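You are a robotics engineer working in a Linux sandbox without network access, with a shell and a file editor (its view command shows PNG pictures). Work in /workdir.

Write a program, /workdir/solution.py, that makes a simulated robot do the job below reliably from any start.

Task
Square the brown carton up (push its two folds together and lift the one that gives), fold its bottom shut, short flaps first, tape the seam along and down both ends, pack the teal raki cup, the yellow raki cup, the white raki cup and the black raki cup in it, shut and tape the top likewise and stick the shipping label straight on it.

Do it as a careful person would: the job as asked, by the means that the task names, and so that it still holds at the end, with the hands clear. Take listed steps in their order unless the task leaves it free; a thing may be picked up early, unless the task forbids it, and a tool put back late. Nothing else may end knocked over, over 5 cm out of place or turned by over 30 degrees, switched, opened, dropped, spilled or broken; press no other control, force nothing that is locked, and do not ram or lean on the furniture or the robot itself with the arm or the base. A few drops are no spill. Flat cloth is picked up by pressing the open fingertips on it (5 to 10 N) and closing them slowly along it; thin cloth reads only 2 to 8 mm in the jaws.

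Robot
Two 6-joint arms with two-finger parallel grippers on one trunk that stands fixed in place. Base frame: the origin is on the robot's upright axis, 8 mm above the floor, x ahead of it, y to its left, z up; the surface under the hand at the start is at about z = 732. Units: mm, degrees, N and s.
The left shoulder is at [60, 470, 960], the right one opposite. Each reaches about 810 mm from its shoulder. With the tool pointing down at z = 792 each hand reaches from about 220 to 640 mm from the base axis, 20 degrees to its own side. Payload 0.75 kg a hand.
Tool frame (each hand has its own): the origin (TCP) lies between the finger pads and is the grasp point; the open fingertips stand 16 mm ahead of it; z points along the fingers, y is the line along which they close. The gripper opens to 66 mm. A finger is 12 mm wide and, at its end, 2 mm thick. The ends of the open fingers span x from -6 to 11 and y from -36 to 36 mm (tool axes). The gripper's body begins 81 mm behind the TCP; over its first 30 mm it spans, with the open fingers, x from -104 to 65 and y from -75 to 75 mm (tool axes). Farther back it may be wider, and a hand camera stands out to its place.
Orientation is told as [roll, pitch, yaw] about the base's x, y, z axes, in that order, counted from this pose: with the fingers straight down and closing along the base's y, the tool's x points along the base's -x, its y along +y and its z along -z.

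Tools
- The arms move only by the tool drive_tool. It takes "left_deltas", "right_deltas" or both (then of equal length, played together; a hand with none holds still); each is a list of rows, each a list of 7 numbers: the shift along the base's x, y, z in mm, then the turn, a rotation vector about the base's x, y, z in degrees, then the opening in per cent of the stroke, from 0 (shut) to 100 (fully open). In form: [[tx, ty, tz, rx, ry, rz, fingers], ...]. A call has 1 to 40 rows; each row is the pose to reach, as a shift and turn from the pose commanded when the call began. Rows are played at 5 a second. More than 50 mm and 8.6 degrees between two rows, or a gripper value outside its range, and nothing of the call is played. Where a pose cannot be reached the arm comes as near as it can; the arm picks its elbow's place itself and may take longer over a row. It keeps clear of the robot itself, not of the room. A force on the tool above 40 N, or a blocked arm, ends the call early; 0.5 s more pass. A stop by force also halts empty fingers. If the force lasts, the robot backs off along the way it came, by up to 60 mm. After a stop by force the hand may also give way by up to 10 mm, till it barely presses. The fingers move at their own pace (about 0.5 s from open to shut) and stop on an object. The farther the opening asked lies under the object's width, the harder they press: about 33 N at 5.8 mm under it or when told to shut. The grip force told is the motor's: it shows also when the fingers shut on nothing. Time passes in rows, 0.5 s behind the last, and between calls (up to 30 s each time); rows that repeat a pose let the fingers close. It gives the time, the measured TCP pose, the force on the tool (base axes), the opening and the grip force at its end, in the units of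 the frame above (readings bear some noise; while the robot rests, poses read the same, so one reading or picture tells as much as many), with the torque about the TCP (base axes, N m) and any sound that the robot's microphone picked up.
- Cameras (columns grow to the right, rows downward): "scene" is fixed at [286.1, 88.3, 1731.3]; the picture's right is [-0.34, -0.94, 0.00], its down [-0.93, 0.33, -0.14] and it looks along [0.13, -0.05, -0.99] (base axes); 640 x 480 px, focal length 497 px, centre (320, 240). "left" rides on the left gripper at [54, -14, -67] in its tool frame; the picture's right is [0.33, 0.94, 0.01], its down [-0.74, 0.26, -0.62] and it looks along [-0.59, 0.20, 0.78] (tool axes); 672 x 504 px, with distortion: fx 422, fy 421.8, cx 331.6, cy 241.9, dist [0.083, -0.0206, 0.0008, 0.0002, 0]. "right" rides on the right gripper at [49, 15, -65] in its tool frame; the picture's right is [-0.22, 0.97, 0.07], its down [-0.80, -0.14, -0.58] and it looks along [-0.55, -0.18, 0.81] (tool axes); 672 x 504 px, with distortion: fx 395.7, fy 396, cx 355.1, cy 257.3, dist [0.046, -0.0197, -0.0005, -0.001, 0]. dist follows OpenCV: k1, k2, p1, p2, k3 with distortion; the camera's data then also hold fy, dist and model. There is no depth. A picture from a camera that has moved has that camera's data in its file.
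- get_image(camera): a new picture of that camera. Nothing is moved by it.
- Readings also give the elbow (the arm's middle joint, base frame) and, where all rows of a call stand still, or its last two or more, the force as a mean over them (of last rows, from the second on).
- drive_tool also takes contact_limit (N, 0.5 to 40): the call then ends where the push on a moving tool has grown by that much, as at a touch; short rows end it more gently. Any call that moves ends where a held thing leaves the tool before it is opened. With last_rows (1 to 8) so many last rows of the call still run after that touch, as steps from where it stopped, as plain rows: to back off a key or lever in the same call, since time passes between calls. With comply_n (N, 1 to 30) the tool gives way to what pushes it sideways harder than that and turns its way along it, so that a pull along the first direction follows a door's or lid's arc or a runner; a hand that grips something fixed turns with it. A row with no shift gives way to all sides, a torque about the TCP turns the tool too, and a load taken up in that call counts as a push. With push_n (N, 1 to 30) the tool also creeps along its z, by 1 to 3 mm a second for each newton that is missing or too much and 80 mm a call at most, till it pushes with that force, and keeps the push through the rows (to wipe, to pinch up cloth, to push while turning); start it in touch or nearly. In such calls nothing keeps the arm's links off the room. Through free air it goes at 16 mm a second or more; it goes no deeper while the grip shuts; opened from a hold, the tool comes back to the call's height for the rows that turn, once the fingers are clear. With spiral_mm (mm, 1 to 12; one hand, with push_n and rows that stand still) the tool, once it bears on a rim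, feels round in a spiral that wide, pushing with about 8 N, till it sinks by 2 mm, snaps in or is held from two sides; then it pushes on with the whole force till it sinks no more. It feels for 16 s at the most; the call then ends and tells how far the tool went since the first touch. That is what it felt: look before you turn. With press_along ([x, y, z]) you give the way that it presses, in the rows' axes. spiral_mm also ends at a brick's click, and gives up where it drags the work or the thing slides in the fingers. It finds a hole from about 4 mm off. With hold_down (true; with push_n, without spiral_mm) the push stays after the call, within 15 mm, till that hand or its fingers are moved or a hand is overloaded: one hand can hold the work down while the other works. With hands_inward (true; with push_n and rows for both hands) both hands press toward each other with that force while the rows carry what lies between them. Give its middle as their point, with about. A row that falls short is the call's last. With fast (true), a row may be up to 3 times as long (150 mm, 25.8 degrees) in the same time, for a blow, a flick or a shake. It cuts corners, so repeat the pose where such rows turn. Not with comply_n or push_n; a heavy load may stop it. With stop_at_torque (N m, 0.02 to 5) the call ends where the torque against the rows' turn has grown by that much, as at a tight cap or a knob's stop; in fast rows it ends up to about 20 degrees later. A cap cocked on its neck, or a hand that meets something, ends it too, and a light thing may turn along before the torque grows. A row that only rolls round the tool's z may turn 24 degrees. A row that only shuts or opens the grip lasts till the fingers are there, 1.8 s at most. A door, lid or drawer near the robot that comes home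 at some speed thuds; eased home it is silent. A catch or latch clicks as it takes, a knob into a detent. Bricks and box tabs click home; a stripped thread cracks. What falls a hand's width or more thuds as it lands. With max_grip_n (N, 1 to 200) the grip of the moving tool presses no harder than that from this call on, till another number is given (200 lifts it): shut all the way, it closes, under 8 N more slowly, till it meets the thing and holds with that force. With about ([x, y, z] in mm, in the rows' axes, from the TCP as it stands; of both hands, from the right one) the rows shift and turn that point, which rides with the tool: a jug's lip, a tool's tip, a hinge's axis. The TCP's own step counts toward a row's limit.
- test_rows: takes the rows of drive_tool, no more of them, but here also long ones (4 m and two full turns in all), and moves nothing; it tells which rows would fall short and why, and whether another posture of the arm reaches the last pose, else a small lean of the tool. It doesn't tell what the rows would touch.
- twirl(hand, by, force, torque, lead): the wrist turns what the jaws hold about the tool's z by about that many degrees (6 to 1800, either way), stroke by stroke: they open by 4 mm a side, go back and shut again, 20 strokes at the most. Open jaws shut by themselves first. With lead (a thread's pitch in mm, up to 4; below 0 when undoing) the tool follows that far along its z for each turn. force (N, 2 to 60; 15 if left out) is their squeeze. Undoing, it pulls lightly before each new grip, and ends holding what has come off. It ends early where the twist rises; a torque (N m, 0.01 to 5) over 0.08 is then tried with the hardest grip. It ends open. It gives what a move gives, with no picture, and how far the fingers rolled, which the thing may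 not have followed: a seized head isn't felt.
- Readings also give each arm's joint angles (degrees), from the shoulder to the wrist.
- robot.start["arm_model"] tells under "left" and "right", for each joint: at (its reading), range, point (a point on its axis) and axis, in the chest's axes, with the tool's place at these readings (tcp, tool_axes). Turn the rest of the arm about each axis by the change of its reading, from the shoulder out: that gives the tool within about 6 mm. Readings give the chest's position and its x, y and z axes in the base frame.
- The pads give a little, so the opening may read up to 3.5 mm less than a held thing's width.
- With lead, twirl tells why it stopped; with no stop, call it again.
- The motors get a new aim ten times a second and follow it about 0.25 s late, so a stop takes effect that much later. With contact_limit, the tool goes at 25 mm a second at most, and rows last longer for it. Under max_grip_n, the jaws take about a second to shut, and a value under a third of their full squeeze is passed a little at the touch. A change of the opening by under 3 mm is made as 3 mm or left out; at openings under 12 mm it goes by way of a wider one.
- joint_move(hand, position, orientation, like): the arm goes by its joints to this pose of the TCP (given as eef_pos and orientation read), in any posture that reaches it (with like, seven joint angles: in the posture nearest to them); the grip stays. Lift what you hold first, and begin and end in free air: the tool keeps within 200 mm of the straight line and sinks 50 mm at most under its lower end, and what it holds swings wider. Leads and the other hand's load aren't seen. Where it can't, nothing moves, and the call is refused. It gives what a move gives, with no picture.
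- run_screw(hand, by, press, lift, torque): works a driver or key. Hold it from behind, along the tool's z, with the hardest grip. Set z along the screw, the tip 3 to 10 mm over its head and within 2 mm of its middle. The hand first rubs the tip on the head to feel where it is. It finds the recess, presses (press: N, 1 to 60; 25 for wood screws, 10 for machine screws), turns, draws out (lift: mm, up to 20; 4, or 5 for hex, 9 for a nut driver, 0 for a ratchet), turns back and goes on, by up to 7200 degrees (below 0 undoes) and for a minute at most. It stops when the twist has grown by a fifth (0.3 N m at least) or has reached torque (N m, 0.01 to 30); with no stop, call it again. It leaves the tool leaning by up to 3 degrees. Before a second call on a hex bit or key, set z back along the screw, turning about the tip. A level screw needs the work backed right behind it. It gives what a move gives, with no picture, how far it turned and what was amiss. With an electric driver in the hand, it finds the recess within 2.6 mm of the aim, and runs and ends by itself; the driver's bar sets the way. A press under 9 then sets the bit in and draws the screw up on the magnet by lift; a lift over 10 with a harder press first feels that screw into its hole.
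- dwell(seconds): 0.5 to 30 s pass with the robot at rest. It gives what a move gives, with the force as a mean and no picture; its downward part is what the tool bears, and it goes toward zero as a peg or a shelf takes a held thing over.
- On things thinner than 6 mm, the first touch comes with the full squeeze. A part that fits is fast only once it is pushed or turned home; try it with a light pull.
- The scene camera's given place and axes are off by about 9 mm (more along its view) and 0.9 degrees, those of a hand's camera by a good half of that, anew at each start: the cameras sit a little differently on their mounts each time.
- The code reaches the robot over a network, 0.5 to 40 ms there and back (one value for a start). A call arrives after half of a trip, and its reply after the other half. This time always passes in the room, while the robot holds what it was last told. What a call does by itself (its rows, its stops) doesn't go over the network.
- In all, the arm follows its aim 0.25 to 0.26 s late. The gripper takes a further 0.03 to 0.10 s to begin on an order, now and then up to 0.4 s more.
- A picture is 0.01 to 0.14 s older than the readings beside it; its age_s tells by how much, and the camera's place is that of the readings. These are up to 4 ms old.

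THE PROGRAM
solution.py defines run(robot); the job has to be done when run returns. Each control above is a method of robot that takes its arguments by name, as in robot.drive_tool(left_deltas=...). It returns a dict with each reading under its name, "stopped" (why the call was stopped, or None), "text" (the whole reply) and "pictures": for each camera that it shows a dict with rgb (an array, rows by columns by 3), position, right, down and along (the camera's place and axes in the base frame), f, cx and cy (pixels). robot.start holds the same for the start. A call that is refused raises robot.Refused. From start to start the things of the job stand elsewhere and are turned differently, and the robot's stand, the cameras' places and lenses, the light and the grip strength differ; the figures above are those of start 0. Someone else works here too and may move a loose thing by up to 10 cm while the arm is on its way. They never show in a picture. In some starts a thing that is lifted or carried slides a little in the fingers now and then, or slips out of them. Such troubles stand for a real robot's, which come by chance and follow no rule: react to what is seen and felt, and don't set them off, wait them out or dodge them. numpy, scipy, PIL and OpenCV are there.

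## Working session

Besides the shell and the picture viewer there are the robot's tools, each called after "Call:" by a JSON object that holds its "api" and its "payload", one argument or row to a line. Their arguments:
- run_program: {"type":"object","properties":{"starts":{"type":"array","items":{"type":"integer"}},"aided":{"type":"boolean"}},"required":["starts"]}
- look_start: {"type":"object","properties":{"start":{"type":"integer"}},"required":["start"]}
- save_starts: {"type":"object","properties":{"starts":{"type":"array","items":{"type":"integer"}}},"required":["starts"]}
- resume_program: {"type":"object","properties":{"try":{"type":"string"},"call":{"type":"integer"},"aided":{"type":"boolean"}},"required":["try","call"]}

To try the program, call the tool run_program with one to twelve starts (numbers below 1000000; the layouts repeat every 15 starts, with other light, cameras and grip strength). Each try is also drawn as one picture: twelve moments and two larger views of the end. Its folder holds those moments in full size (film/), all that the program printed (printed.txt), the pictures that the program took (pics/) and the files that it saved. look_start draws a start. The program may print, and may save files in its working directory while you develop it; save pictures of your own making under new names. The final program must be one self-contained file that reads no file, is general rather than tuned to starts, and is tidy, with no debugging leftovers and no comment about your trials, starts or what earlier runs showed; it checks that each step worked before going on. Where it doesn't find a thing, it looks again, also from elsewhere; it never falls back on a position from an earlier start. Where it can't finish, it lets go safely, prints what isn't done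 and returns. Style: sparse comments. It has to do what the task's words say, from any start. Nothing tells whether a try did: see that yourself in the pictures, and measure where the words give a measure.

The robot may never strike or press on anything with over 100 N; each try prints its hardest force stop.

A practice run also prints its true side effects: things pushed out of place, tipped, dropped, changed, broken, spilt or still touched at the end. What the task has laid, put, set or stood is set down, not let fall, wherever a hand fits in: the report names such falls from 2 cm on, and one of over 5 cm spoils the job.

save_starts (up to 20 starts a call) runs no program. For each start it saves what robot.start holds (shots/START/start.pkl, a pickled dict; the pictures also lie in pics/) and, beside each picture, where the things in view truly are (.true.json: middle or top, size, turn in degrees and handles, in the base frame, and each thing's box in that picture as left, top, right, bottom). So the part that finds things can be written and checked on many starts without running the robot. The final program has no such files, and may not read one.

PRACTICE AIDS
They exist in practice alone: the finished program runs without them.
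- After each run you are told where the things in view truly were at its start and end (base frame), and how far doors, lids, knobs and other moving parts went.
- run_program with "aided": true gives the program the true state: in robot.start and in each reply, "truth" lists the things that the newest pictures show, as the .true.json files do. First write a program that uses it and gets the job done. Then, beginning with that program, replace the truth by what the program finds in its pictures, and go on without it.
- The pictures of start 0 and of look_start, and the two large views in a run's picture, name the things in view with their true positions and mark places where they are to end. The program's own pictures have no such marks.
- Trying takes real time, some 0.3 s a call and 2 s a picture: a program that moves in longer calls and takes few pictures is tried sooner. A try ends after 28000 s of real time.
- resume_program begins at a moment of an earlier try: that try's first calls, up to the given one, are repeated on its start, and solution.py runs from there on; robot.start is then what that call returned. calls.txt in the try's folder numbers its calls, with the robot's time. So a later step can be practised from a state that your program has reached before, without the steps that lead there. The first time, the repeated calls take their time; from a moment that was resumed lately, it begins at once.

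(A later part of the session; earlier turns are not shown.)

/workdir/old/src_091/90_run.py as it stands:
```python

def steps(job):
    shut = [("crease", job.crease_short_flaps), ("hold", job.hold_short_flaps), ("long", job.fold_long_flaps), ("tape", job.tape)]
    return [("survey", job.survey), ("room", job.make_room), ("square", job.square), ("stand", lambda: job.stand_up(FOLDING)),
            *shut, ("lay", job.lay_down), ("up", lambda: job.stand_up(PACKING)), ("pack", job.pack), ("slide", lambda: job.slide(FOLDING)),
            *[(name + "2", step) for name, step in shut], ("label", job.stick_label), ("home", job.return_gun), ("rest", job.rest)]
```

```bash
cd /workdir && sed -n 1,450p src/80_job.py
```

```text
# ----------------------------------------------------------------- the job

# Where on the table both arms can do each kind of work (x, y, heading); taping: the bottom, the top.
FOLDING, PACKING, TAPING = (385, 70, -100), (350, -5, -105), ((392, 78, -135), (419, 77, -133))
LYING = (420, 70, -112)
QUARTERS = ((-1, 1), (1, 1), (-1, -1), (1, -1))
FLAT_EDGE = rectangle(-95, -117, 235, 117, 6)[::4]
ON_CARTON, ON_GUN = ("carton", "table", "arm"), ("gun", "table", "arm")


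def raising(lying, spot, slant):
    """The poses of a hand that comes to the lying carton's flap (three), bends it up and stands the carton on the spot."""
    start, angles = place(*origin(lying.pose)[:2], spot[2, 3], heading(lying.pose)), np.linspace(90, 0, 7)
    way = tipping(start, spot, angles, lying.foot, np.interp(angles, [0, 20, 45, 80], [20, 25, 15, 0]))
    way = lip_pinch(lying.but(pose=way), slant, np.minimum(55 - angles, 0))
    return np.r_[shift(0, 0, vec(25, -7, 3)) @ lip_pinch(lying, slant, 0, 35, vec(60, 45, 0)),
                 way, shift(0, 0, -16) @ way[-1:]]


def down_to(spots, tilt=0):
    """The ways of a cup down to spots on the table."""
    return [shift(0, 0, vec(56, 13, 2)) @ tumbled(*spot, yaw, tilt) for spot in spots for yaw in range(0, 360, 30)]


def cup_holds(cup, grip):
    """The ways of a hand down to that grip, in the cup's frame; a standing cup can be taken from any side."""
    up = cup[2, :3]
    return {yaw: shift(np.outer([60, 0], up)) @ turn(2, yaw) @ grip for yaw in range(0, 360, 20 if abs(up[2]) > 0.5 else 360)}


def sliding(carton, goal, side, slant):
    """The poses of a hand that comes to the standing carton's flap (three) and slides the carton to the goal."""
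    way = lip_pinch(carton.but(pose=between(carton.pose, goal, 6)), slant, carton.folds[side], side=side)
    return np.r_[lip_pinch(carton, slant, carton.folds[side], 0, vec(70, 45, 0), side), way]


class Job(Bench):
    def attempt(self, step, *details):
        """Does a step; after a mishap it lets go, looks how things are now and takes the step up from there."""
        for tries in range(6):
            try:
                if tries and self.carton:
                    self.take_stock()
                return step(*details)
            except (Failed, self.robot.Refused) as failure:
                retried(self, failure)  # DEV
                self.let_go()
                if tries == 5:
                    raise

    def let_go(self):
        """Puts down what the hands still hold and takes them clear."""
        for arm in self.arms:
            if arm.held and arm.held != "label" and arm.width < 1.5:
                self.lost.append(arm.held)
                self.things[arm.held] = shift(*origin(arm.pose)[:2], self.table)
                arm.hold(None)
            with suppress(Failed, self.robot.Refused):
                self.back_off(arm)
        for arm in self.arms[::-1]:
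            with suppress(Failed, self.robot.Refused):
                if arm.held == "gun" and arm.grip[0, 3] < 0:
                    self.swing_gun(arm)
                elif arm.held == "gun":
                    self.lay_gun(self.things["gun"])
                elif arm.held in CUPS:
                    self.set_cup(arm, self.cup_way(arm, down_to(self.free_spots(arm.held, arm), tilt_of(self.things[arm.held]))))
                if not arm.held:
                    self.rest(arm)

    def take_stock(self):
        self.see_carton()
        while self.lost:
            name = self.lost[-1]
            over_carton = self.carton.sealed and norm((self.things[name] - self.carton.pose)[:2, 3]) < 180
            if not (name in CUPS and over_carton and self.spot_packed(name)):
                self.seek(name)
            self.lost.pop()
            if name == "gun":
                self.lost += [cup for cup in CUPS if cup in self.room and gap_to(self.room[name], origin(self.things[cup])) < 60]

    def station(self, spot):
        return place(spot[0], spot[1], self.table, spot[2])

    def stations(self):
        return [box(self.station(PACKING), [-115, -95, 0], [115, 95, 100]),
                *[box(self.station(spot), [-210, -110, 0], [130, 130, 100]) for spot in (FOLDING, *TAPING)]]

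    def flat_at(self, spots):
        return place(spots[..., 0], spots[..., 1], self.table, spots[..., 2])

    def flat_spot(self):
        return np.r_[origin(self.carton.base)[:2], wrap(heading(self.carton.base) + 110) - 110]

    def slid(self, base, shear):
        """While it opens, the carton is pushed on to where the right hand can reach over it."""
        excess = np.clip(norm((origin(base) - self.right.shoulder)[:2]) - 680, 0, 150)
        return base @ shift(np.interp(shear, [26, 72], [0, excess]), 0, 0)

    def squaring(self, base, shear=FLAT):
        """The outermost poses of the left and of the right hand while they open the carton."""
        half, end = self.slid(base, 42), self.slid(base, 90)
        return ([left_fold(base, 12, 70), left_fold(base, 12), left_fold(end), left_fold(end, 40, 20)],
                [right_fold(base, shear, gap=15, up=70), right_fold(base, shear, gap=15), right_fold(half, 42, 30),
                 right_fold(end, 90, 35, 10), right_fold(end, 145, 42, 10)])

    def squaring_ease(self, spot):
        """How easily the flat carton can be opened and stood up from there."""
        base, loose = self.flat_at(spot), ON_CARTON + CUPS + ("gun",)
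        swept = [corners(Carton.lying(self.slid(base, shear), shear).panels()) for shear in (18, 50, 72)]
        ease = gap_to(self.obstacles(loose), np.r_[at(base, FLAT_EDGE), np.reshape(swept, (-1, 3))]).min() - 5
        works = list(zip(self.arms, self.squaring(base), (0, STROKE)))
        works += [(self.left, raising(Carton.lying(self.slid(base, 90), 90), self.station(FOLDING), 35), 30)]
        for arm, poses, opening in works:
            if ease > 0:
                ease = min(ease, self.rate(arm, poses, opening, loose)[0])
        return min(ease, 10)

    def squaring_spot(self):
        here = self.flat_spot()
        spots = grid(np.arange(380, 481, 15), np.arange(80, 341, 20), np.arange(-130, -87, 6)).reshape(-1, 3)
        rated = []
        for spot in np.vstack([here, spots]):
            cramped = gap_to(self.room["gun"], at(self.flat_at(spot), rectangle(-260, -65, -95, 65, 30))).min() < 0
            effort = norm((spot - here) * [1, 1, 2])
            rated.append((self.squaring_ease(spot) - 3 * cramped - 3 * (effort > 0) - effort / 100, spot))
        self.robot.log('squaring', here, rated[0][0], max(rated, key=lambda r: r[0]))  # DEV
        return max(rated, key=lambda r: r[0])[1]

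    def flat_way(self, goal, ignore):
        """Spots by which the flat carton gets to the goal."""
        here = self.flat_spot()
        detours = here + (goal - here) * self.random.uniform(0, 1, (400, 3)) + self.random.normal(0, [45, 45, 0], (400, 3))
        boxes = self.obstacles(ON_CARTON + ignore)
        for wanted in (25, 15, 5):
            nodes = route(here, goal, detours, vec(1, 1, 2.5),
                          lambda spots: gap_to(boxes, at(self.flat_at(spots), FLAT_EDGE)).min(-1), wanted)
            if nodes is not None:
                return np.vstack([here] + [np.linspace(a, b, int(norm((b - a) * [1, 1, 2.5]) / 15) + 2)[1:]
                                           for a, b in zip(nodes, nodes[1:])])
        raise Failed("the flat carton is hemmed in")

    def make_room(self):
        goal = self.squaring_spot()
        way = self.flat_at(self.flat_way(goal, CUPS + ("gun",)))
        busy = [box(base, [-105, -127, 0], [245, 127, 100]) for base in way]
        busy += [box(way[-1], [-250, -60, 0], [340, 60, 100]), *self.stations()]
        for name in sorted(CUPS, key=lambda name: self.things[name][1, 3]):
            self.right_cup(name)
            cup = self.things[name]
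            if gap_to(busy, origin(cup)) < CUP_RADIUS or not self.packable(cup, CUPS):
                self.park_cup(name, busy)
        self.park_gun(busy)
        self.drag(goal)

    # The cups

    def packable(self, foot, ignore):
        holds = foot @ turn(2, np.arange(0, 360, 60))[:, None] @ shift(0, 0, vec(0, 90)) @ cup_pinch(1, 15)
        return any(self.rate(arm, poses, 30, ON_CARTON + ignore, (0,))[0] > 12 for poses in holds for arm in self.arms)

    def free_spots(self, name, arm, busy=(), count=2):
        """Spots near a cup where it is out of the way and can be taken again."""
        spots = level(self.table, (430, 80), (170, 540), 20).reshape(-1, 3)
        spots = spots[norm((spots - arm.shoulder)[:, :2]) < 600]
        worth = self.spare(spots + 25 * Z, busy, (name,)).clip(None, 60) - 0.08 * norm(spots - origin(self.things[name]))
        chosen = []
        for spot in spots[np.argsort(-worth)]:
            if all(norm(spot - other) > 15 * count for other in chosen) and self.packable(shift(spot), (name,)):
                chosen.append(spot)
                if len(chosen) == count:
                    break
        return chosen

    def park_cup(self, name, busy):
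        ways = {arm: down_to(self.free_spots(name, arm, busy)) for arm in self.by_nearness(name)}
        arm, ways = self.take_cup(name, [(arm, cup_pinch(side, tilt), ways[arm])
                                         for arm in ways for tilt in (15, 25, 35, 45, 55) for side in (1, -1)])
        self.set_cup(arm, self.cup_way(arm, ways))

    def by_nearness(self, name):
        return sorted(self.arms, key=lambda arm: arm is not self.nearest_arm(origin(self.things[name])))

    def right_cup(self, name):
        """Stands a fallen cup up, by a quarter turn at a time; one that points the wrong way is laid anew first."""
        for _ in range(6):
            if not tilt_of(self.things[name]):
                return
            plans = (plan for arm in self.by_nearness(name) for plan in self.turnings(name, arm))
            arm, ways = self.take_cup(name, plans, 3)
            self.set_cup(arm, self.cup_way(arm, ways))
            self.seek(name)
        raise Failed(f"the {name} cup does not stand up")

    def turnings(self, name, arm):
        """Plans for take_cup that bring a fallen cup nearer to standing, the best first."""
        spots, lies = self.free_spots(name, arm, self.stations()[:1], 5), tilt_of(self.things[name]) == 90
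        if lies:
            yield from [(arm, grip, down_to(spots)) for grip in CUP_RIGHTING]
        ways = [way for way in down_to(spots, 90)
                if any(self.rate(arm, way @ grip, STROKE, (name, "arm"), (0,))[0] > 6 for grip in CUP_RIGHTING)]
        for spin, slant, roll in itertools.product((0, 22, -22), (90, 110, 70, 125, 55, 135) if lies else (135,), (0, 180)):
            yield arm, cup_clasp(slant, roll, spin), ways
        for spin, slant, roll in itertools.product((0, 22, -22, 40, -40), (105, 90) if lies else (), (90, -90)):
            yield arm, shift(0, 0, -2) @ cup_clasp(slant, roll, spin), ways

    def cup_ease(self, name, arm, grip, ways):
        picks = [self.things[name] @ poses for poses in cup_holds(self.things[name], grip).values()]
        ease, opening = 8, cup_opening(grip)
        for choices in (picks, [way @ grip for way in ways]):
            if ease > -2:
                ease = min(ease, max([self.rate(arm, poses, opening, (name, "arm"), (0,))[0] for poses in choices], default=-99))
        return ease

    def take_cup(self, name, plans, enough=8):
        """Lifts a cup by an easy one of the plans (arm, grip, ways down to its new place); returns its arm and ways."""
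        rated = []
        for plan in plans:
            rated.append((self.cup_ease(name, *plan), plan))
            if rated[-1][0] >= enough:
                break
        arm, grip, ways = max(rated, key=lambda r: r[0])[1]
        opening = cup_opening(grip)
        self.rest(self.other(arm))
        yaw = self.approach(name, arm, cup_holds(self.things[name], grip), opening)
        pose = self.things[name] @ turn(2, yaw) @ grip
        self.move(arm.to([shift(0, 0, 30) @ pose, pose]), step=6)
        self.grasp(arm, name + " cup", opening - 28, opening - 10, 22)
        arm.hold(name, grip, CUP_SHAPE)
        del self.room[name]
        self.move(arm.to(shift(0, 0, 40) @ pose), step=8)
        return arm, ways

    def cup_way(self, arm, ways):
        return ways[self.reach(arm, {k: way @ arm.grip for k, way in enumerate(ways)}, 0, ("table", "carton"), (0,), 4)]

    def set_cup(self, arm, way):
        name, poses = arm.held, way @ arm.grip
        self.move(arm.to(poses[1:-1]), step=10)
        self.move(arm.to(poses[-1]), step=3)
        if arm.width < 1.5:
            raise Failed(f"the {name} cup has slipped")
        arm.hold(None)
        self.put(name, way[-1] if tilt_of(way[-1]) else shift(origin(way[-1])))
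        self.open(arm, min(arm.width + 18, STROKE))
        self.move(arm.to(poses[-2::-1]), step=10)

    def berth(self, u, w):
        """The roomiest place for a cup in one quarter of the carton."""
        places = grid(u * np.arange(22, 41, 3), w * np.arange(21, 37, 3)).reshape(-1, 2)
        return max(places, key=lambda place: min(self.elbow_room(place), 58) - 0.1 * norm(place - [34 * u, 30 * w]))

    def away_from(self, name):
        """A spot to which the standing carton can be slid so that a hand gets at that cup."""
        def worth(spot):
            way = between(self.station(PACKING), self.station(spot), 4)
            rim = at(way, rectangle(-LENGTH / 2, -WIDTH / 2, LENGTH / 2, WIDTH / 2, 25)[::5])
            room = min(norm(rim[-1] - origin(self.things[name])).min(), 130)
            return room + 9 * min(self.spare(rim, (), ("carton",)).min(), 12) - 0.2 * norm(spot - PACKING)

        return max(PACKING + grid(range(-25, 76, 25), range(-90, 181, 30), [0]).reshape(-1, 3), key=worth)

    def pack(self, name):
        def plans():
            return [(arm, cup_pinch(np.sign(berth.prod()), 15), down_into(self.carton, berth)) for arm in self.arms[::-1]]

        self.set_up(PACKING)
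        if name in self.berths:
            return
        berth = max((self.berth(*quarter) for quarter in QUARTERS), key=lambda berth: min(self.elbow_room(berth), 55))
        if tilt_of(self.things[name]) or all(self.cup_ease(name, *plan) <= -2 for plan in plans()):
            self.set_up(self.away_from(name))
            if tilt_of(self.things[name]):
                self.right_cup(name)
            else:
                self.park_cup(name, self.stations())
            self.set_up(PACKING)
        arm, _ = self.take_cup(name, plans())
        self.set_cup(arm, self.close_in(lambda carton: self.cup_way(arm, down_into(carton, berth)), [arm]))
        seen = self.spot(name, [self.picture(arm)], level(self.table + 2 * CARD, origin(self.things[name])[:2], (60, 60)), 15)
        del self.room[name]
        self.robot.log('packed', berth, cuplog(self, name, self.carton.pose))  # DEV
        if seen:
            self.berths[name] = at(inv(self.carton.pose), origin(self.things[name]))
        elif not self.spot_packed(name):
            self.lost.append(name)
            raise Failed(f"the {name} cup is not in the carton")

    # The tape gun

    def gun_ease(self, pose, pitches=(TAPING_PITCH,)):
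        return max(self.rate(self.left, pose @ GUN_HOLDS[pitch], 50, ON_GUN, (0,))[0] for pitch in pitches)

    def gun_places(self, x, y, headings, busy=()):
        """Poses for the gun on the table, roomy and near ones first."""
        poses = place(*grid(x, y, [self.table + GUN_LIES], headings).reshape(-1, 4).T)
        spare = (self.spare(at(poses, GUN_SHAPE[3:, :3]), busy, ("gun",)) - GUN_SHAPE[3:, 3]).min(1)
        spare = np.minimum(spare, gap_to(self.obstacles(("table", "trunk", "gun")) + list(busy), at(poses, [-50, 0, 0])) - 18)
        worth = spare.clip(None, 20) - 0.05 * np.array([distance(pose, self.things["gun"]) for pose in poses])
        return poses[np.argsort(-worth)]

    def gun_berth(self, busy):
        for pose in self.gun_places(range(280, 461, 20), range(300, 641, 20), range(-30, 61, 10), busy):
            if self.gun_ease(pose) > 9:
                return pose
        raise Failed("there is no room for the tape gun")

    def park_gun(self, busy):
        """Sees to it that the gun lies out of the way, and so that it can be taken for taping."""
        self.fetch_gun()
        if not (gun_misses(busy, self.things["gun"]) and self.gun_ease(self.things["gun"]) > 2):
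            berth = self.gun_berth(busy)
            self.take_gun()
            self.lay_gun(berth)

    def fetch_gun(self):
        """Lays a gun that is upside down or out of reach where the left hand can take it."""
        here = self.things["gun"]
        if here[2, 2] > 0 and self.gun_ease(here, GUN_HOLDS) >= 0:
            return
        on_plate = inv(here) @ place(*origin(here)[:2], self.table + GUN_LIES, heading(here))
        holds = {hold: on_plate @ gun_lift(*hold)
                 for hold in itertools.product((0, 12, -12), (0, 120, 240, -130), (90, 65, 115, 45, 135))}
        arm = max(self.arms, key=lambda arm: min(max(self.rate(arm, here @ way, 40, ON_GUN)[0] for way in holds.values()), 3))
        self.rest(self.other(arm))
        way = holds[self.approach("gun", arm, holds, 40, (0, 180))]
        roll = turn(2, 180 * (here[2, 2] * arm.target[:3, 0] @ here[:3, 0] < 0))
        self.robot.log('fetch', arm.name, fmt(here))  # DEV
        self.move(arm.to(self.things["gun"] @ way[:2]), step=8)
        self.grasp(arm, "tape gun", 17, 32, 14)
        del self.room["gun"]
        arm.hold("gun", gun_pinch(HANDLE_END - 5, 0, 0) @ roll, GUN_SHAPE, 3, GUN_MIDDLE)
        self.move(arm.to(self.things["gun"] @ way[2:]), step=10)
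        gunlog(self, arm, 'hangs')  # DEV
        if arm is self.left:
            return self.swing_gun(arm)
        self.things["gun"] = self.gun_berth(self.stations())
        self.hand_gun_over()
        self.lay_gun(self.things["gun"])

    def swing_gun(self, arm):
        """Lays down a gun that hangs from the hand."""
        way, loose = gun_swing() @ turn(2, 180 * (arm.grip[2, 0] < 0)), ("table", "leaflet")
        for pose in self.gun_places(range(260, 541, 30), -arm.sign * np.arange(160, 641, 30), range(-180, 180, 20)):
            if (gun_misses(self.obstacles(("table",)), pose) and (arm is self.right or self.gun_ease(pose, GUN_HOLDS) > 5)
                    and self.rate(arm, pose @ way, 0, loose, (0,))[0] > 3):
                break
        else:
            raise Failed("there is no room for the tape gun")
        self.reach(arm, pose @ way, 0, loose, (0,), 3)
        gunlog(self, arm, 'over ' + fmt(pose))  # DEV
        self.move(arm.to(pose @ way), step=8)
        gunlog(self, arm, 'swung')  # DEV
        arm.hold(None)
        self.put("gun", pose)
        self.open(arm, 50)
        self.move(arm.to(shift(0, 0, 80) @ arm.target), step=10)

    def hand_gun_over(self):
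        left, right = self.arms
        ways = {right: shift(vec(0, -60), 0, 0) @ right.grip, left: gun_grip(44, vec(90, 0), 80)}
        spots = grid(range(290, 451, 40), range(-160, 41, 40), [self.table + 310], range(0, 181, 20)).reshape(-1, 4)
        pose = max(place(*spots.T) @ turn(1, 90),
                   key=lambda pose: min(self.rate(arm, pose @ way, 50, ("arm",), (0,))[0] for arm, way in ways.items()))
        for arm, way in ways.items():
            self.reach(arm, pose @ way, 50 * (arm is left), ("arm",), (0,), 3)
        gunlog(self, right, 'offered')  # DEV
        self.move(left.to(pose @ ways[left]), step=8)
        self.grasp(left, "tape gun", 17, 26)
        self.carry_gun(ways[left][1], DROOPING_SHAPE)
        right.hold(None)
        self.open(right, 50)
        self.move(right.to(pose @ ways[right]), step=10)
        gunlog(self, left, 'taken')  # DEV
        self.rest(right)

    def take_gun(self, pitches=tuple(GUN_HOLDS)):
        arm = self.left
        self.fetch_gun()
        self.rest(self.right)
        pitch = self.approach("gun", arm, {pitch: GUN_HOLDS[pitch] for pitch in pitches}, 50)
        grip = self.things["gun"] @ GUN_HOLDS[pitch][1]
        self.move(arm.to([shift(0, 0, 45) @ grip, grip]), step=8)
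        self.grasp(arm, "tape gun", 17, 26)
        del self.room["gun"]
        self.carry_gun(gun_grip(45, 0, 40))
        self.move(arm.to(shift(0, 0, 2 * pitch + 10) @ grip), step=6)

    def carry_gun(self, grip, shape=GUN_SHAPE):
        self.left.hold("gun", grip, shape, 4, GUN_MIDDLE)

    def lay_gun(self, pose):
        arm = self.left
        ways = [shift(0, 0, vec(2 * (pitch - TAPING_PITCH), 1)) @ pose @ hold for pitch, hold in GUN_HOLDS.items()]
        touching = ("table", "carton", "leaflet")
        way = max(ways, key=lambda way: min(self.rate(arm, way, 0, touching, (0,))[0], 5))
        self.reach(arm, way, 0, touching, (0,), 4)
        for height in (20, 14, 8, 4, 0):
            self.move(arm.to(shift(0, 0, height) @ way[1]), step=4)
            if (arm.pose - arm.target)[2, 3] > 4:
                break
        self.robot.log('laid', height, arm.force)  # DEV
        arm.hold(None)
        self.put("gun", pose)
        self.open(arm, 50)
        self.move(arm.to(way[0]), step=10)

    def return_gun(self):
        self.seek("gun")
        if gun_misses(self.room["carton"], self.gun_home) and distance(self.things["gun"], self.gun_home) > 30:
            self.take_gun()
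            self.lay_gun(self.gun_home)

    # The carton

    def drag(self, goal):
        """Slides the flat carton to the goal under two fingertips."""
        dots = grid([-60, 0, 70, 140, 200], [-80, 0, 80], [9]).reshape(-1, 3)
        apart, lopsided = norm(dots[:, None] - dots), norm((dots[:, None] + dots) / 2 - dots.mean(0))
        for _ in range(8):
            if norm((self.flat_spot() - goal) * [1, 1, 2.5]) < (20 if self.squaring_ease(self.flat_spot()) > 2 else 4):
                return
            way = self.flat_at(self.flat_way(goal, ()))
            poses = {arm: dab(arm, np.swapaxes(at(way, dots), 0, 1)) for arm in self.arms}
            free, shapes = (apart > 150)[..., None], []
            for arm, axis in zip(self.arms, (1, 0)):
                q = np.expand_dims(arm.ik(poses[arm], 1), axis)
                free = free & (arm.margin(q) > 4) & (self.clearance(arm, q, 0, ON_CARTON) > 8)
                shapes.append(arm.shape(q, 0))
            count = np.cumprod(free & (shape_gap(*shapes) > 20), 2).sum(2)
            pair = np.unravel_index((count + apart / 200 - lopsided / 40).argmax(), count.shape)
            self.robot.log('drag', self.flat_spot(), goal, dots[list(pair)].ravel(), count[pair], len(way))  # DEV
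            if count[pair] < 2:
                break
            slides = {arm: poses[arm][k, :count[pair]] for arm, k in zip(self.arms, pair)}
            for arm, slide in slides.items():
                self.reach(arm, np.r_[shift(0, 0, 45) @ slide[:1], slide], 0, ON_CARTON)
            self.move(*[arm.to(shift(0, 0, 12) @ slide[0]) for arm, slide in slides.items()], step=10)
            self.move(*[arm.to(slide[0], push=-5 * Z) for arm, slide in slides.items()], step=3)
            self.move(*[arm.to(slide[1:], push=2 * unit(np.diff(at(slide, TIP), axis=0)) - 5 * Z)
                        for arm, slide in slides.items()], step=8)
            rep(self, 'dragged')  # DEV
            self.move(*[arm.to([arm.target, shift(0, 0, 45) @ arm.target]) for arm in self.arms], step=10)
            self.put_carton(Carton.lying(way[count[pair] - 1], FLAT))
            self.see_carton()
        raise Failed("the flat carton does not go where it can be opened")

    def fingertips(self):
        """Where each hand's lower fingertip is."""
        return [min(at(arm.pose, TIP + np.outer([-1, 1], Y) * arm.width / 2), key=lambda tip: tip[2])
```

```bash
cd /workdir && sed -n 450,880p src/80_job.py; cat src/90_run.py
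```

```text
        return [min(at(arm.pose, TIP + np.outer([-1, 1], Y) * arm.width / 2), key=lambda tip: tip[2])
                for arm in self.arms]

    def squeeze(self, base, shear, force, up):
        """Pushes the folds together, the right one as high as it is at that shear. Tells how far apart they are."""
        push = force * along(base, [cos(0.42 * shear), 0, sin(0.42 * shear)])
        base = self.slid(base, shear)
        self.move(self.left.to(left_fold(base), push=push * [1, 1, 0] - 2 * Z * (shear < 30)),
                  self.right.to(right_fold(base, shear, np.interp(shear, [26, 56], [20, 35]), up=up), push=-push), step=3)
        return norm(np.subtract(*self.fingertips()))

    def crack(self, base, height):
        """Opens the flat carton a little. Returns the right hand's offset in height, or None if it does not give.

        It gives only to fingertips right on the lines of its folds, so their heights are taken from the table.
        """
        left, right = self.arms
        self.move(left.to(left_fold(base, 18, 15)), right.to(right_fold(base, 0, up=12)), step=8)
        felt = CARD
        for _ in range(3):
            self.move(left.to(left_fold(base, 18, -2), push=-2 * Z),
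                      right.to(right_fold(base, 0, up=felt - 7), push=-2 * Z), step=2)
            felt = self.fingertips()[1][2] - base[2, 3]
        wanted = base[2, 3] + felt + height
        up, miss = felt + height - 12, 0
        for _ in range(6):
            up += 0.85 * miss
            self.move(right.to(right_fold(base, FLAT, up=up)), step=2)
            miss = wanted - self.fingertips()[1][2]
            if miss < 0.4:
                break
        self.move(left.to(left_fold(base, up=-1), push=3 * base[:3, 0] - 2 * Z), step=2)
        flat = self.squeeze(base, FLAT, 5, up)
        if abs(flat - LENGTH - WIDTH) > 7:
            raise Failed("the fingertips missed the carton's folds")
        hardest = min(13, left.strength(base[:3, 0]), right.strength(base[:3, 0]))
        for shear, force in ((7, 8), (11, hardest - 1), (15, hardest), (20, 9), (26, 8)):
            span = self.squeeze(base, shear, force, up)
        self.robot.log('crack', np.r_[wanted - base[2, 3], miss, hardest, flat, flat - span], self.robot.box()[1])  # DEV
        if span < flat - 3.5:
            return up
        self.squeeze(base, 10, 6, up)
        for force in (4, 0):
            self.squeeze(base @ shift(-9, 0, 0), 4, force, up)
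        self.move(left.to(left_fold(base, 18, 2)), right.to(right_fold(base, 4, up=up)), step=3)
        return None

    def square(self):
        def plan(carton):
            for arm, poses, opening in zip(self.arms, self.squaring(carton.base, carton.shear), (0, STROKE)):
                self.reach(arm, poses, opening, ON_CARTON)

        left, right = self.arms
        flat = self.carton.shear < FLAT + 2
        if flat:
            self.make_room()
        self.close_in(plan, self.arms)
        base, slack = self.carton.base @ shift(9, 0, 0), self.carton.shear
        if flat:
            tries = (self.crack(base, height) for height in (7.9, 8.7, 7.1))
            high = next((high for high in tries if high is not None), None)
            if high is None:
                raise Failed("the flat carton does not give")
        else:
            high = CARD / 2 * (1 - cos(slack))
            self.move(left.to(left_fold(base, 18, 2)), right.to(right_fold(base, slack, up=high)), step=6)
            self.squeeze(base, slack, 2, high)
        self.guesses += [Carton.lying(self.slid(base, 60), shear) for shear in (FLAT, 20, 50, 80)]
        for shear, force in ((32, 7), (42, 5.5), (56, 4), (72, 3.5)):
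            if shear > slack:
                self.squeeze(base, shear, max(force * (shear - slack) / (shear - FLAT), 2), high)
                rep(self, f'squeezed {shear}')  # DEV
        base = self.slid(base, 90)
        for shear, down in ((80, 4), (88, 7), (95, 11)):
            self.move(left.to(left_fold(base, up=2), push=2 * base[:3, 0]),
                      right.to(right_fold(base, shear, 35, 10, up=high), push=along(base, [-3, 0, -down])), step=5)
        self.move(left.to([left_fold(base, 20, 4), left_fold(base, 40, 20)]),
                  right.to([right_fold(base, shear, 38, 10, up=high) for shear in (100, 105)], push=along(base, [-2, 0, -10])), step=6)
        self.put_carton(Carton.lying(base, 89), *self.guesses)
        self.rest(left)
        arc = [right_fold(base, shear, 42, 10, up=high) for shear in np.linspace(95, 141, 6)]
        for _ in range(5):
            self.move(right.to(arc[1:], push=along(base, [-1, 0, -6])), step=7)
            self.move(right.to(arc[-2::-1], push=-4 * Z), step=7)
        self.move(right.to([right_fold(base, shear, 38, 10, up=high + up) for shear, up in ((90, 2), (84, 2), (82, 40))]), step=4)
        self.see_carton()

    def lead(self, ways, spot):
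        """Takes the carton to the spot by an open long flap, along the easiest of ways(carton)."""
        def plan(carton):
            options = ways(carton)
            return options[self.reach(arm, options, 38, ("carton", "arm"))]

        arm = self.left
        self.rest(self.right)
        way = self.close_in(plan, [arm])
        self.move(arm.to(way[1:3]), step=7)
        self.grasp(arm, "carton's flap", 1.2, 22)
        self.put_carton(self.standing(spot), self.carton)
        self.move(arm.to(way[3:-1]), step=7)
        self.move(arm.to(way[-1]), step=3)
        rep(self, 'down', arm)  # DEV
        self.open(arm, 24)
        self.move(arm.to(way[-1] @ shift(0, 0, -60)), step=10)
        self.see_carton()

    def standing(self, spot):
        return self.carton.but(pose=self.station(spot) @ shift(0, 0, self.carton.foot))

    def set_up(self, spot):
        """Has the carton stand square on the spot with its mouth up, however it is now."""
        for _ in range(6):
            mouth, goal = self.carton.pose[2, 2], self.standing(spot).pose
            if mouth < -0.5:
                self.lay_down()
            elif mouth < 0.5 and self.carton.shear < 87:
                self.square()
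            elif mouth < 0.5:
                self.lead(lambda carton: {a: raising(carton, self.station(spot), a) for a in (30, 40, 15, 0)}, spot)
            elif distance(self.carton.pose, goal) > 40:
                holds = list(itertools.product((BACK, FRONT), (30, 15, 45, 58)))
                self.lead(lambda carton: {hold: sliding(carton, goal, *hold) for hold in holds}, spot)
            else:
                return
        raise Failed("the carton does not stand where it should")

    def lay_down(self):
        """Tips the carton from its open flaps on to its side, between both hands."""
        def plan(carton):
            here = place(*origin(carton.pose)[:2], self.table, heading(carton.pose))
            way = tipping(here, self.station(LYING), np.linspace(180, 90, 7), carton.foot, 0)
            way = carton.but(pose=np.r_[way[[0, 0, 0]], shift(0, 0, 15) @ way, way[[-1, -1]]])
            gaps = np.r_[25, 8, np.zeros(9), 20]
            holds = {left: {around: clasp(way, around, gaps) for around in (10, -10, 30, 50, 70)},
                     right: {a: pivot(way, *a, gaps) for a in itertools.product((45, 35), (30, 40, 50))}}
            return way, {arm: options[self.reach(arm, options, 50 * (arm is left), ("carton", "arm"))]
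                         for arm, options in holds.items()}

        left, right = self.arms
        way, ways = self.close_in(plan, self.arms)
        self.put_carton(way.but(pose=way.pose[-1]), self.carton)
        self.move(*[arm.to(ways[arm][1:3]) for arm in self.arms], step=5)
        self.move(*[arm.to(ways[arm][2:-1], push=-6 * arm.sign * way.pose[2:-1, :3, 0]) for arm in self.arms], step=6)
        self.move(*[arm.to(ways[arm][-2:]) for arm in self.arms], step=5)
        self.see_carton()

    def turn_over(self):
        if not self.carton.sealed:
            STATE['top'] = True  # DEV
            self.put_carton(Carton(self.carton.pose @ turn(0, 180), 90, sealed=True))
        self.park_gun(self.stations())
        self.set_up(PACKING)

    def shut(self):
        if self.carton.folds[FRONT] < 30:
            self.set_up(FOLDING)
            self.crease_short_flaps()
            self.hold_short_flaps()
        if self.carton.folds[BACK] < 30:
            self.fold_long_flaps()
        if self.carton.folds[BACK] < 30:
            raise Failed("the flaps do not stay folded")

    def crease_short_flaps(self):
        def plan(carton):
            for arm, side in hands:
                poses = [shift(0, 0, 60) @ short_push(carton, side, 0, 10)]
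                self.reach(arm, poses + [short_push(carton, side, fold) for fold in (0, 45, 102)], 22, ("carton", "arm"), (0,))

        def bend(folds, force=0, gap=0):
            shapes = [(carton.but(shear=np.interp(fold, [10, 35], [carton.shear, 90])), fold) for fold in folds]
            self.move(*[arm.to([short_push(shape, side, fold, gap) for shape, fold in shapes],
                               push=[-force * min(1, fold / 40) * shape.flap(side, fold)[:3, 2] for shape, fold in shapes])
                        for arm, side in hands], step=5)

        hands = list(zip(self.arms, (LEFT, RIGHT)))
        self.close_in(plan, self.arms)
        carton = self.carton
        self.put_carton(carton.but(shear=89, folds=CREASED), carton)
        bend([0], gap=7)
        for folds in ([0, 15, 30, 45, 60, 75, 90, 102], [80, 102]):
            bend(folds, 3)
            bend([80, 55])
        bend([50], gap=15)
        self.see_carton()
        if self.carton.folds[LEFT] < 30:
            raise Failed("the short flaps do not bend")

    def hold_short_flaps(self):
        """Ends with the left hand on both of them."""
        def plan(carton):
            spans = [short_span(carton, fold) for fold in (56, 70, 85, 100)]
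            holds = [short_hold(carton, fold) for fold in (56, 70, 85, 96)]
            self.reach(right, [short_hold(carton, 56, 15)] + holds, 60, ("carton", "arm"))
            self.reach(left, [shift(-40 * carton.pose[:3, 0]) @ short_span(carton, 56, 30)] + spans, STROKE, ("carton", "arm"))
            return carton, spans, holds

        left, right = self.arms
        carton, spans, holds = self.close_in(plan, self.arms)
        self.move(right.to(holds, push=-4 * Z), step=4)
        self.move(left.to(short_span(carton, 56, 8)), step=8)
        self.move(left.to(spans, push=-2 * Z), step=4)
        self.move(left.to(spans[-1], push=-10 * Z))
        self.move(right.to(shift(along(carton.pose, [60, 0, 40])) @ right.target), step=10)
        rep(self, 'span')  # DEV
        self.put_carton(carton.but(folds=(0, 100, 0, 100)), carton)

    def fold_long_flaps(self):
        """Folds them over the short flaps, and by them turns the carton to where it is taped."""
        def take(arm, folds):
            side, fold = sides[arm], carton.folds[sides[arm]]
            folds = np.maximum(folds, fold)
            slants[arm] = self.reach(arm, {slant: np.r_[
                long_pinch(carton, side, fold, slant, vec(70, 0)), long_pinch(carton, side, folds, slant),
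                long_pinch(turning, side, 44, slant), long_pinch(turned, side, ends[arm], slant)]
                for slant in (55, 48, 42, 62, 35)}, 30, ("carton", "arm"))
            self.move(arm.to(long_pinch(carton, side, fold, slants[arm])), step=7)
            self.grasp(arm, "long flap", 1.2, 6)
            bend(arm, carton, folds)

        def leg(arm, shape, folds):
            poses = long_pinch(shape, sides[arm], np.array(folds), slants[arm])
            twist = -np.clip(6 * np.array(folds), 0, 200)[..., None] * shape.wall(sides[arm])[..., :3, 0]
            return arm.to(poses, push=np.c_[np.tile(-2 * Z, (len(poses), 1)), twist])

        def bend(arm, shape, folds):
            self.move(leg(arm, shape, folds), step=6)

        def release(arm, fold):
            self.move(arm.to(arm.target))
            self.open(arm, 20)
            self.move(arm.to(long_pinch(turned, sides[arm], fold, slants[arm], 70)), step=10)

        left, right = self.arms
        carton, turned = self.carton, self.standing(TAPING[self.carton.sealed])
        turning = carton.but(pose=shift(0, 0, vec(5, 5, 5, 5, 5, 0)) @ between(carton.pose, turned.pose, 6))
        sides, slants = {left: BACK, right: FRONT}, {}
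        ends = {left: vec(47, 52), right: vec(60, 75, 88)}
        take(right, [10, 20, 30, 38])
        if left.push.any():
            self.move(left.to(shift(0, 0, 100) @ left.target), step=6)
            self.move(left.to(shift(along(carton.pose, [-80, 0, 40])) @ left.target))
        self.put_carton(*[shape.but(folds=folds) for folds in (HALF_SHUT, CREASED) for shape in (carton, turned)])
        take(left, [10, 20, 32, 44])
        self.move(*[leg(arm, turning, [44] * 6) for arm in self.arms], step=7)
        rep(self, 'turned')  # DEV
        bend(right, turned, [*ends[right], 65, 42])
        release(right, 42)
        bend(left, turned, ends[left])
        self.put_carton(*[turned.but(shear=90, folds=folds) for folds in (SHUT, HALF_SHUT, CREASED)])
        seam = seam_of(turned)
        self.reach(right, [press(seam, -40, 5, h, 0, 55) for h in (85, 0)], STROKE, ("carton", "arm"))
        self.move(right.to(press(seam, -40, 5, 36, 0, 55), push=-4 * Z), step=5)
        release(left, 52)
        self.press_shut(seam, -40, 0, 55)
        self.move(right.to(press(seam, -40, 0, 70, 0, 55)), step=6)
        self.see_carton()

    def press_shut(self, seam, s, stagger, pitch):
        """The right hand comes down on both long flaps, then draws its fingertips straight toward the seam."""
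        for across, force in ((61, 10), (52, 11), (43, 13), (35, 15), (28, 18)):
            pose = press(seam, s, 0, 0, atan2(stagger, across), pitch)
            self.move(self.right.to(pose, norm([stagger, across]), -force * Z), step=5)
        rep(self, 'pressed', self.right)  # DEV

    def present_gun(self):
        """Brings the gun to the carton and sees how it sits in the hand."""
        left, right = self.arms
        self.take_gun([TAPING_PITCH])
        seam = seam_of(self.carton)
        self.reach(left, gun_on(seam, *np.r_[TAPE_READY[:1], TAPE_ALONG[:4]].T[:3]) @ left.grip, 0, ("carton", "arm"), (0,), 4)
        gun = at(left.target @ inv(left.grip), [150, 0, -29])
        views = [self.look(right, gun, along(seam, eye)) for eye in ([210, -210, 60], [40, -280, 80])]
        grip, fit = find_grip(self.picture(left), views, left.pose)
        self.robot.log('grip', gfmt(grip), round(fit, 2), self.robot.truth and gfmt(true_grip(self)))  # DEV
        if fit < 1.1:
            raise Failed("the tape gun sits badly in the hand")
        self.carry_gun(grip)
        self.move(left.to(shift(60 * seam[:3, 1]) @ left.target), step=8)

    def taping_grip(self, seam):
        """The grip on the gun, canted about the roller as little as brings its whole way within reach."""
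        way = gun_on(seam, *np.vstack([TAPE_READY, TAPE_UP, TAPE_ALONG, TAPE_DOWN, TAPE_OFF]).T[:3])
        grips = shift(ROLLER) @ turn(1, vec(0, 2.5, -2.5, 5, -5)) @ shift(-ROLLER) @ self.left.grip
        eases = [min(self.rate(self.left, way @ grip, 0, ("carton", "arm"), (0,))[0], 5) for grip in grips]
        self.robot.log('cant', np.array(eases))  # DEV
        if max(eases) < -2:
            raise Failed("the seam is out of reach")
        return grips[np.argmax(eases)]

    def tape(self):
        def done():
            return self.carton.folds[BACK] > 80 and taped(self.views, self.carton)

        if not done():
            self.park_gun(self.stations())
            if self.carton.folds[BACK] < 80:
                self.set_up(TAPING[self.carton.sealed])
            self.present_gun()
            self.see_carton()
            self.lay_tape(seam_of(self.carton))
            self.lay_gun(self.things["gun"])
            self.see_carton()
        STATE['red'] = []; taped(self.views, self.carton); self.robot.log('red', STATE['red'])  # DEV
        if not done():
            raise Failed("the tape does not lie all along the seam")

    def lay_tape(self, seam):
        """Rolls it up one end, along the seam and down the other end, while the right hand holds the flaps; cuts it."""
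        def roll(*way, step=3):
            s, h, lean, forward, up = np.vstack(way).T
            poses, force = gun_on(seam, s, h, lean) @ grip, along(seam, vec(forward, 0, up))
            twist = np.cross(at(seam, vec(s, 0, h)) - origin(poses), force)
            self.move(left.to(poses, push=np.c_[force, twist]), step=step)
            rollerlog(self, f'{s[-1]} {h[-1]} {lean[-1]}', roller())  # DEV
            return self.heard

        def roller():
            return at(inv(seam) @ left.pose @ inv(grip), ROLLER)

        left, right = self.arms
        grip = self.taping_grip(seam)
        self.reach(right, press(seam, 42, 0, vec(85, 0), 23, 44), STROKE, ("carton", "arm"), (0,))
        self.press_shut(seam, 42, 26, 44)
        roll(TAPE_READY, step=8)
        give = 0
        for h in (-40, *range(-40, -17, 3)):
            sticks = "rip" in roll([give - 110, h, -29, 4.5, 0])
            # What the gun gives in the grip is missing from the push.
            give = np.clip(roller()[0] + 106, 0, 16)
            if sticks:
                break
        else:
            raise Failed("the tape does not stick")
        self.put_carton(*[self.carton.but(folds=folds) for folds in (SHUT, TAPED)])
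        self.guesses.reverse()  # DEV
        roll([give - 110, h + 5, -29, 4.5, 0])
        for lift in give + vec(0, 10, 20):
            roll(TAPE_UP[:2] + [give, 0, 0, 0, 0], TAPE_UP[2:4] + [0, lift, 0, 0, 0], TAPE_UP[4:])
            if roller()[0] > -90:
                break
        else:
            raise Failed("the roller does not get over the carton's edge")
        self.move(right.to([press(seam, 48, 0, 25, 42, 44), press(seam, 30, -56, 35, 48, 40)]), step=8)
        self.move(right.to(press(seam, -10, -48, 20, 55, 35), 0), step=12)
        roll(TAPE_ALONG, step=4)
        # Under the weight of both hands at once, the carton would sway on its open flaps.
        self.move(right.to(press(seam, 0, 0, 12, 48, 40)), step=10)
        self.move(right.to(press(seam, 0, 0, 0, 48, 40), push=-19 * Z), step=5)
        rep(self, 'side', right)  # DEV
        roll(TAPE_DOWN, step=4)
        for h in range(-27, -40, -3):
            # The more the gun gives, the lower the roller already is.
            if roll([110, h, 66, -5, -1]) or roller() @ (X + Z) < 68:
                break
        for lean in range(60, 14, -5):
            if "snap" in roll([110, h - 2, lean, -3, 0]):
                break
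        roll(TAPE_OFF, step=6)
        self.move(right.to(press(seam, 0, 0, 70, 48, 40)), step=6)

    # The label

    def take_label(self):
        arm, (s, h) = self.right, LABEL_PEEL.T
        self.rest(self.left)
        holds = {(pitch, askew): label_pinch(s, 0, h, pitch, askew) for askew in (0, 15, 25) for pitch in (20, 27, 34)}
        hold = holds[self.approach("label", arm, holds, 24, (0, 180))]
        way = self.things["label"] @ hold
        self.move(arm.to(way[1:3]), step=5)
        self.open(arm, 0, max_grip_n=200)
        self.move(arm.to(way[3:]), step=5)
        arm.hold("label", balls=LABEL_SHAPE)
        lablog(self, 'peeled')  # DEV

    def stick_label(self):
        def plan(carton):
            spots = {aside: seam_of(carton) @ shift(0, aside, 0) for aside in (-26, 26)}
            spot = spots[self.reach(right, {k: spot @ straight for k, spot in spots.items()}, 0, ("carton", "arm"), step=4)]
            self.face(left, origin(spot) + 60 * Z, along(spot, [30, 0, 240]))
            return spot

        left, right = self.arms
        s, h, pitch = LABEL_LAY.T
        straight = label_pinch(s, 0, h, pitch, 0)
        if not right.held:
            self.take_label()
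        spot = self.close_in(plan, [left])
        roll = 180 * (right.pose[:3, 0] @ (spot @ straight[0])[:3, 0] < 0)
        (slid, aside, askew), fit = find_pinch(self.picture(left), right.pose @ turn(2, roll))
        lablog(self, f'over {slid:.1f} {aside:.1f} {askew:.1f} fit {fit:.2f}', spot)  # DEV
        if fit < 0.3:
            right.hold(None)
            raise Failed("the label is not in the hand")
        way = spot @ label_pinch(s + slid, aside, h, pitch, askew)
        self.reach(right, way, 0, ("carton", "arm"), step=4)
        self.move(right.to(way[:-2]), step=4)
        self.dab_label(spot, [(25, 0)])
        self.open(right, 8)
        right.hold(None)
        self.label = spot
        self.move(right.to(way[-2:]), step=4)
        self.move(left.to(shift(0, 0, 50) @ left.target), step=6)

    def dab_label(self, label, points):
        """Presses on the points in turn, and stays on the last; a stroke would drag the carton along."""
        s, aside, h = np.vstack([(*points[0], 50), *[(*point, h) for point in points for h in (12, 0, 12)]]).T
        ways = {pitch: press(label, s, aside, h, -90, pitch) for pitch in (72, 60)}
        way = ways[self.reach(self.left, ways, 0, ("carton", "arm"))]
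        for k in range(2, len(way), 3):
            self.move(self.left.to(way[k - 2:k]), step=8)
            self.move(self.left.to(way[k], push=-7 * Z), step=3)
            rep(self, 'dab', self.left)  # DEV

    def see_label(self):
        """The label's pose on the carton; it has to lie straight and within the top."""
        self.see_carton()
        top = seam_of(self.carton)
        label = inv(top) @ self.label
        crooked = wrap(heading(label), 180)
        self.robot.log('label', origin(label), round(crooked, 1)); lablog(self, 'true', top)  # DEV
        overhang = np.abs(at(label, LABEL_OUTLINE[0])[:, :2]) - vec(LENGTH, WIDTH) / 2 - CARD
        if abs(crooked) > 8 or overhang.max() > 0:
            raise Failed("the label does not lie straight on the carton")
        return top @ place(*origin(label), crooked)

    def smooth_label(self):
        self.rest(self.right)
        self.dab_label(self.see_label(), [(9, 0), (-9, 0), (-27, 0), (-45, 24), (-45, -24), (45, -24), (45, 24)])
        self.move(self.left.to(shift(0, 0, 50) @ self.left.target), step=6)
        self.see_label()
def steps(job):
    return [("look over the table", job.survey),
            ("square the carton up", job.set_up, FOLDING),
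            ("fold its bottom shut", job.shut),
            ("tape its bottom", job.tape),
            ("turn it over", job.turn_over),
            *[(f"pack the {name} cup", job.pack, name) for name in CUPS],
            ("fold its top shut", job.shut),
            ("tape its top", job.tape),
            ("stick the label on", job.stick_label),
            ("smooth the label down", job.smooth_label),
            ("put the tape gun back", job.return_gun),
            ("take the hands away", job.rest)]


def run(robot):
    job = Job(robot)
    left = steps(job)
    try:
        while left:
            job.attempt(*left[0][1:])
            del left[0]
    except (Failed, robot.Refused) as failure:
        print(f"Stopped because {failure}. Not done:", ", ".join(step[0] for step in left))
```

```bash
cd /workdir && cat dev/ttape2.py | head -60 | cut -c1-200 && grep -n "DAZZLING" src/* | cut -c1-160 && cat dev/ed.py
```

```text
# collects the colour profiles across the seam: (run, call, kind, face, s, facing, profile)
from data import *
rows=[]; runs=sorted(glob.glob('/workdir/runs/127_*')+glob.glob('/workdir/runs/11[68]_*')+glob.glob('/workdir/runs/10[356]_*'))[int(sys.argv[1])::2]
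for run in runs:
    L=[l for l in open(run+'/out.txt') if ' red ' in l or ' carton [' in l]
    for k,l in enumerate(L):
        if ' red ' not in l: continue
        for c,kind in ((int(l.split()[0][1:]),'after'),)+(((int(L[k-3].split()[0][1:]),'before'),) if k>=3 and '[48.' in L[k-3].split('off')[0] else ()):
            try:
                m=state(os.path.basename(run),c); V=views(m,c-20,c)[-4:]; seam=seam_of(m.carton)
                faces=[(seam@shift((LENGTH/2+CARD)*end,0,0)@turn(1,90*end),end*vec(10,20,30)) for end in(-1,1)]
                for f,(face,places) in enumerate(faces+[(seam,range(-85,86,17))]):
                    view=max(V,key=lambda view:unit(origin(view.pose)-origin(face))@face[:3,2])
                    for s in places:
                        P=at(face,grid(s+np.r_[-3:4],np.r_[-50:51],[0]).reshape(-1,3)).reshape(7,101,3)
                        rows.append((os.path.basename(run),c,kind,f,s,view.arm.white,view.sample(P,view.tones).mean(0),view.sample(P,view.clear).min(0)))
            except Exception as e: print(run,c,repr(e))
pickle.dump(rows,open(f'/workdir/dev/ck/tapeprof{sys.argv[1]}.pkl','wb')); print(len(rows))
src/30_camera.py:3:DAZZLING = 245
src/50_things.py:58:    bleached = (r * view.arm.white[0] > DAZZLING) & (b < 0.95)
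src/50_things.py:138:            dazzled = max(tape[0], card[0]) * view.arm.white[0] > DAZZLING
def sub(p,*pairs):
    p='/workdir/'+p; s=open(p).read()
    for a,b in pairs:
        assert a in s,(p,a); s=s.replace(a,b)
    open(p,'w').write(s)
def cut(p,start,end,new=''):
    p='/workdir/'+p; s=open(p).read(); i=s.index(start); j=s.index(end,i+1) if end else len(s)
    open(p,'w').write(s[:i]+new+s[j:])
import glob as _g
def _f(k): return _g.glob(f'/workdir/src/{k}*')[0][9:]
def rp(k,a,b): sub(_f(k),(a,b))
def ct(k,a,b,new=''): cut(_f(k),a,b,new)
```

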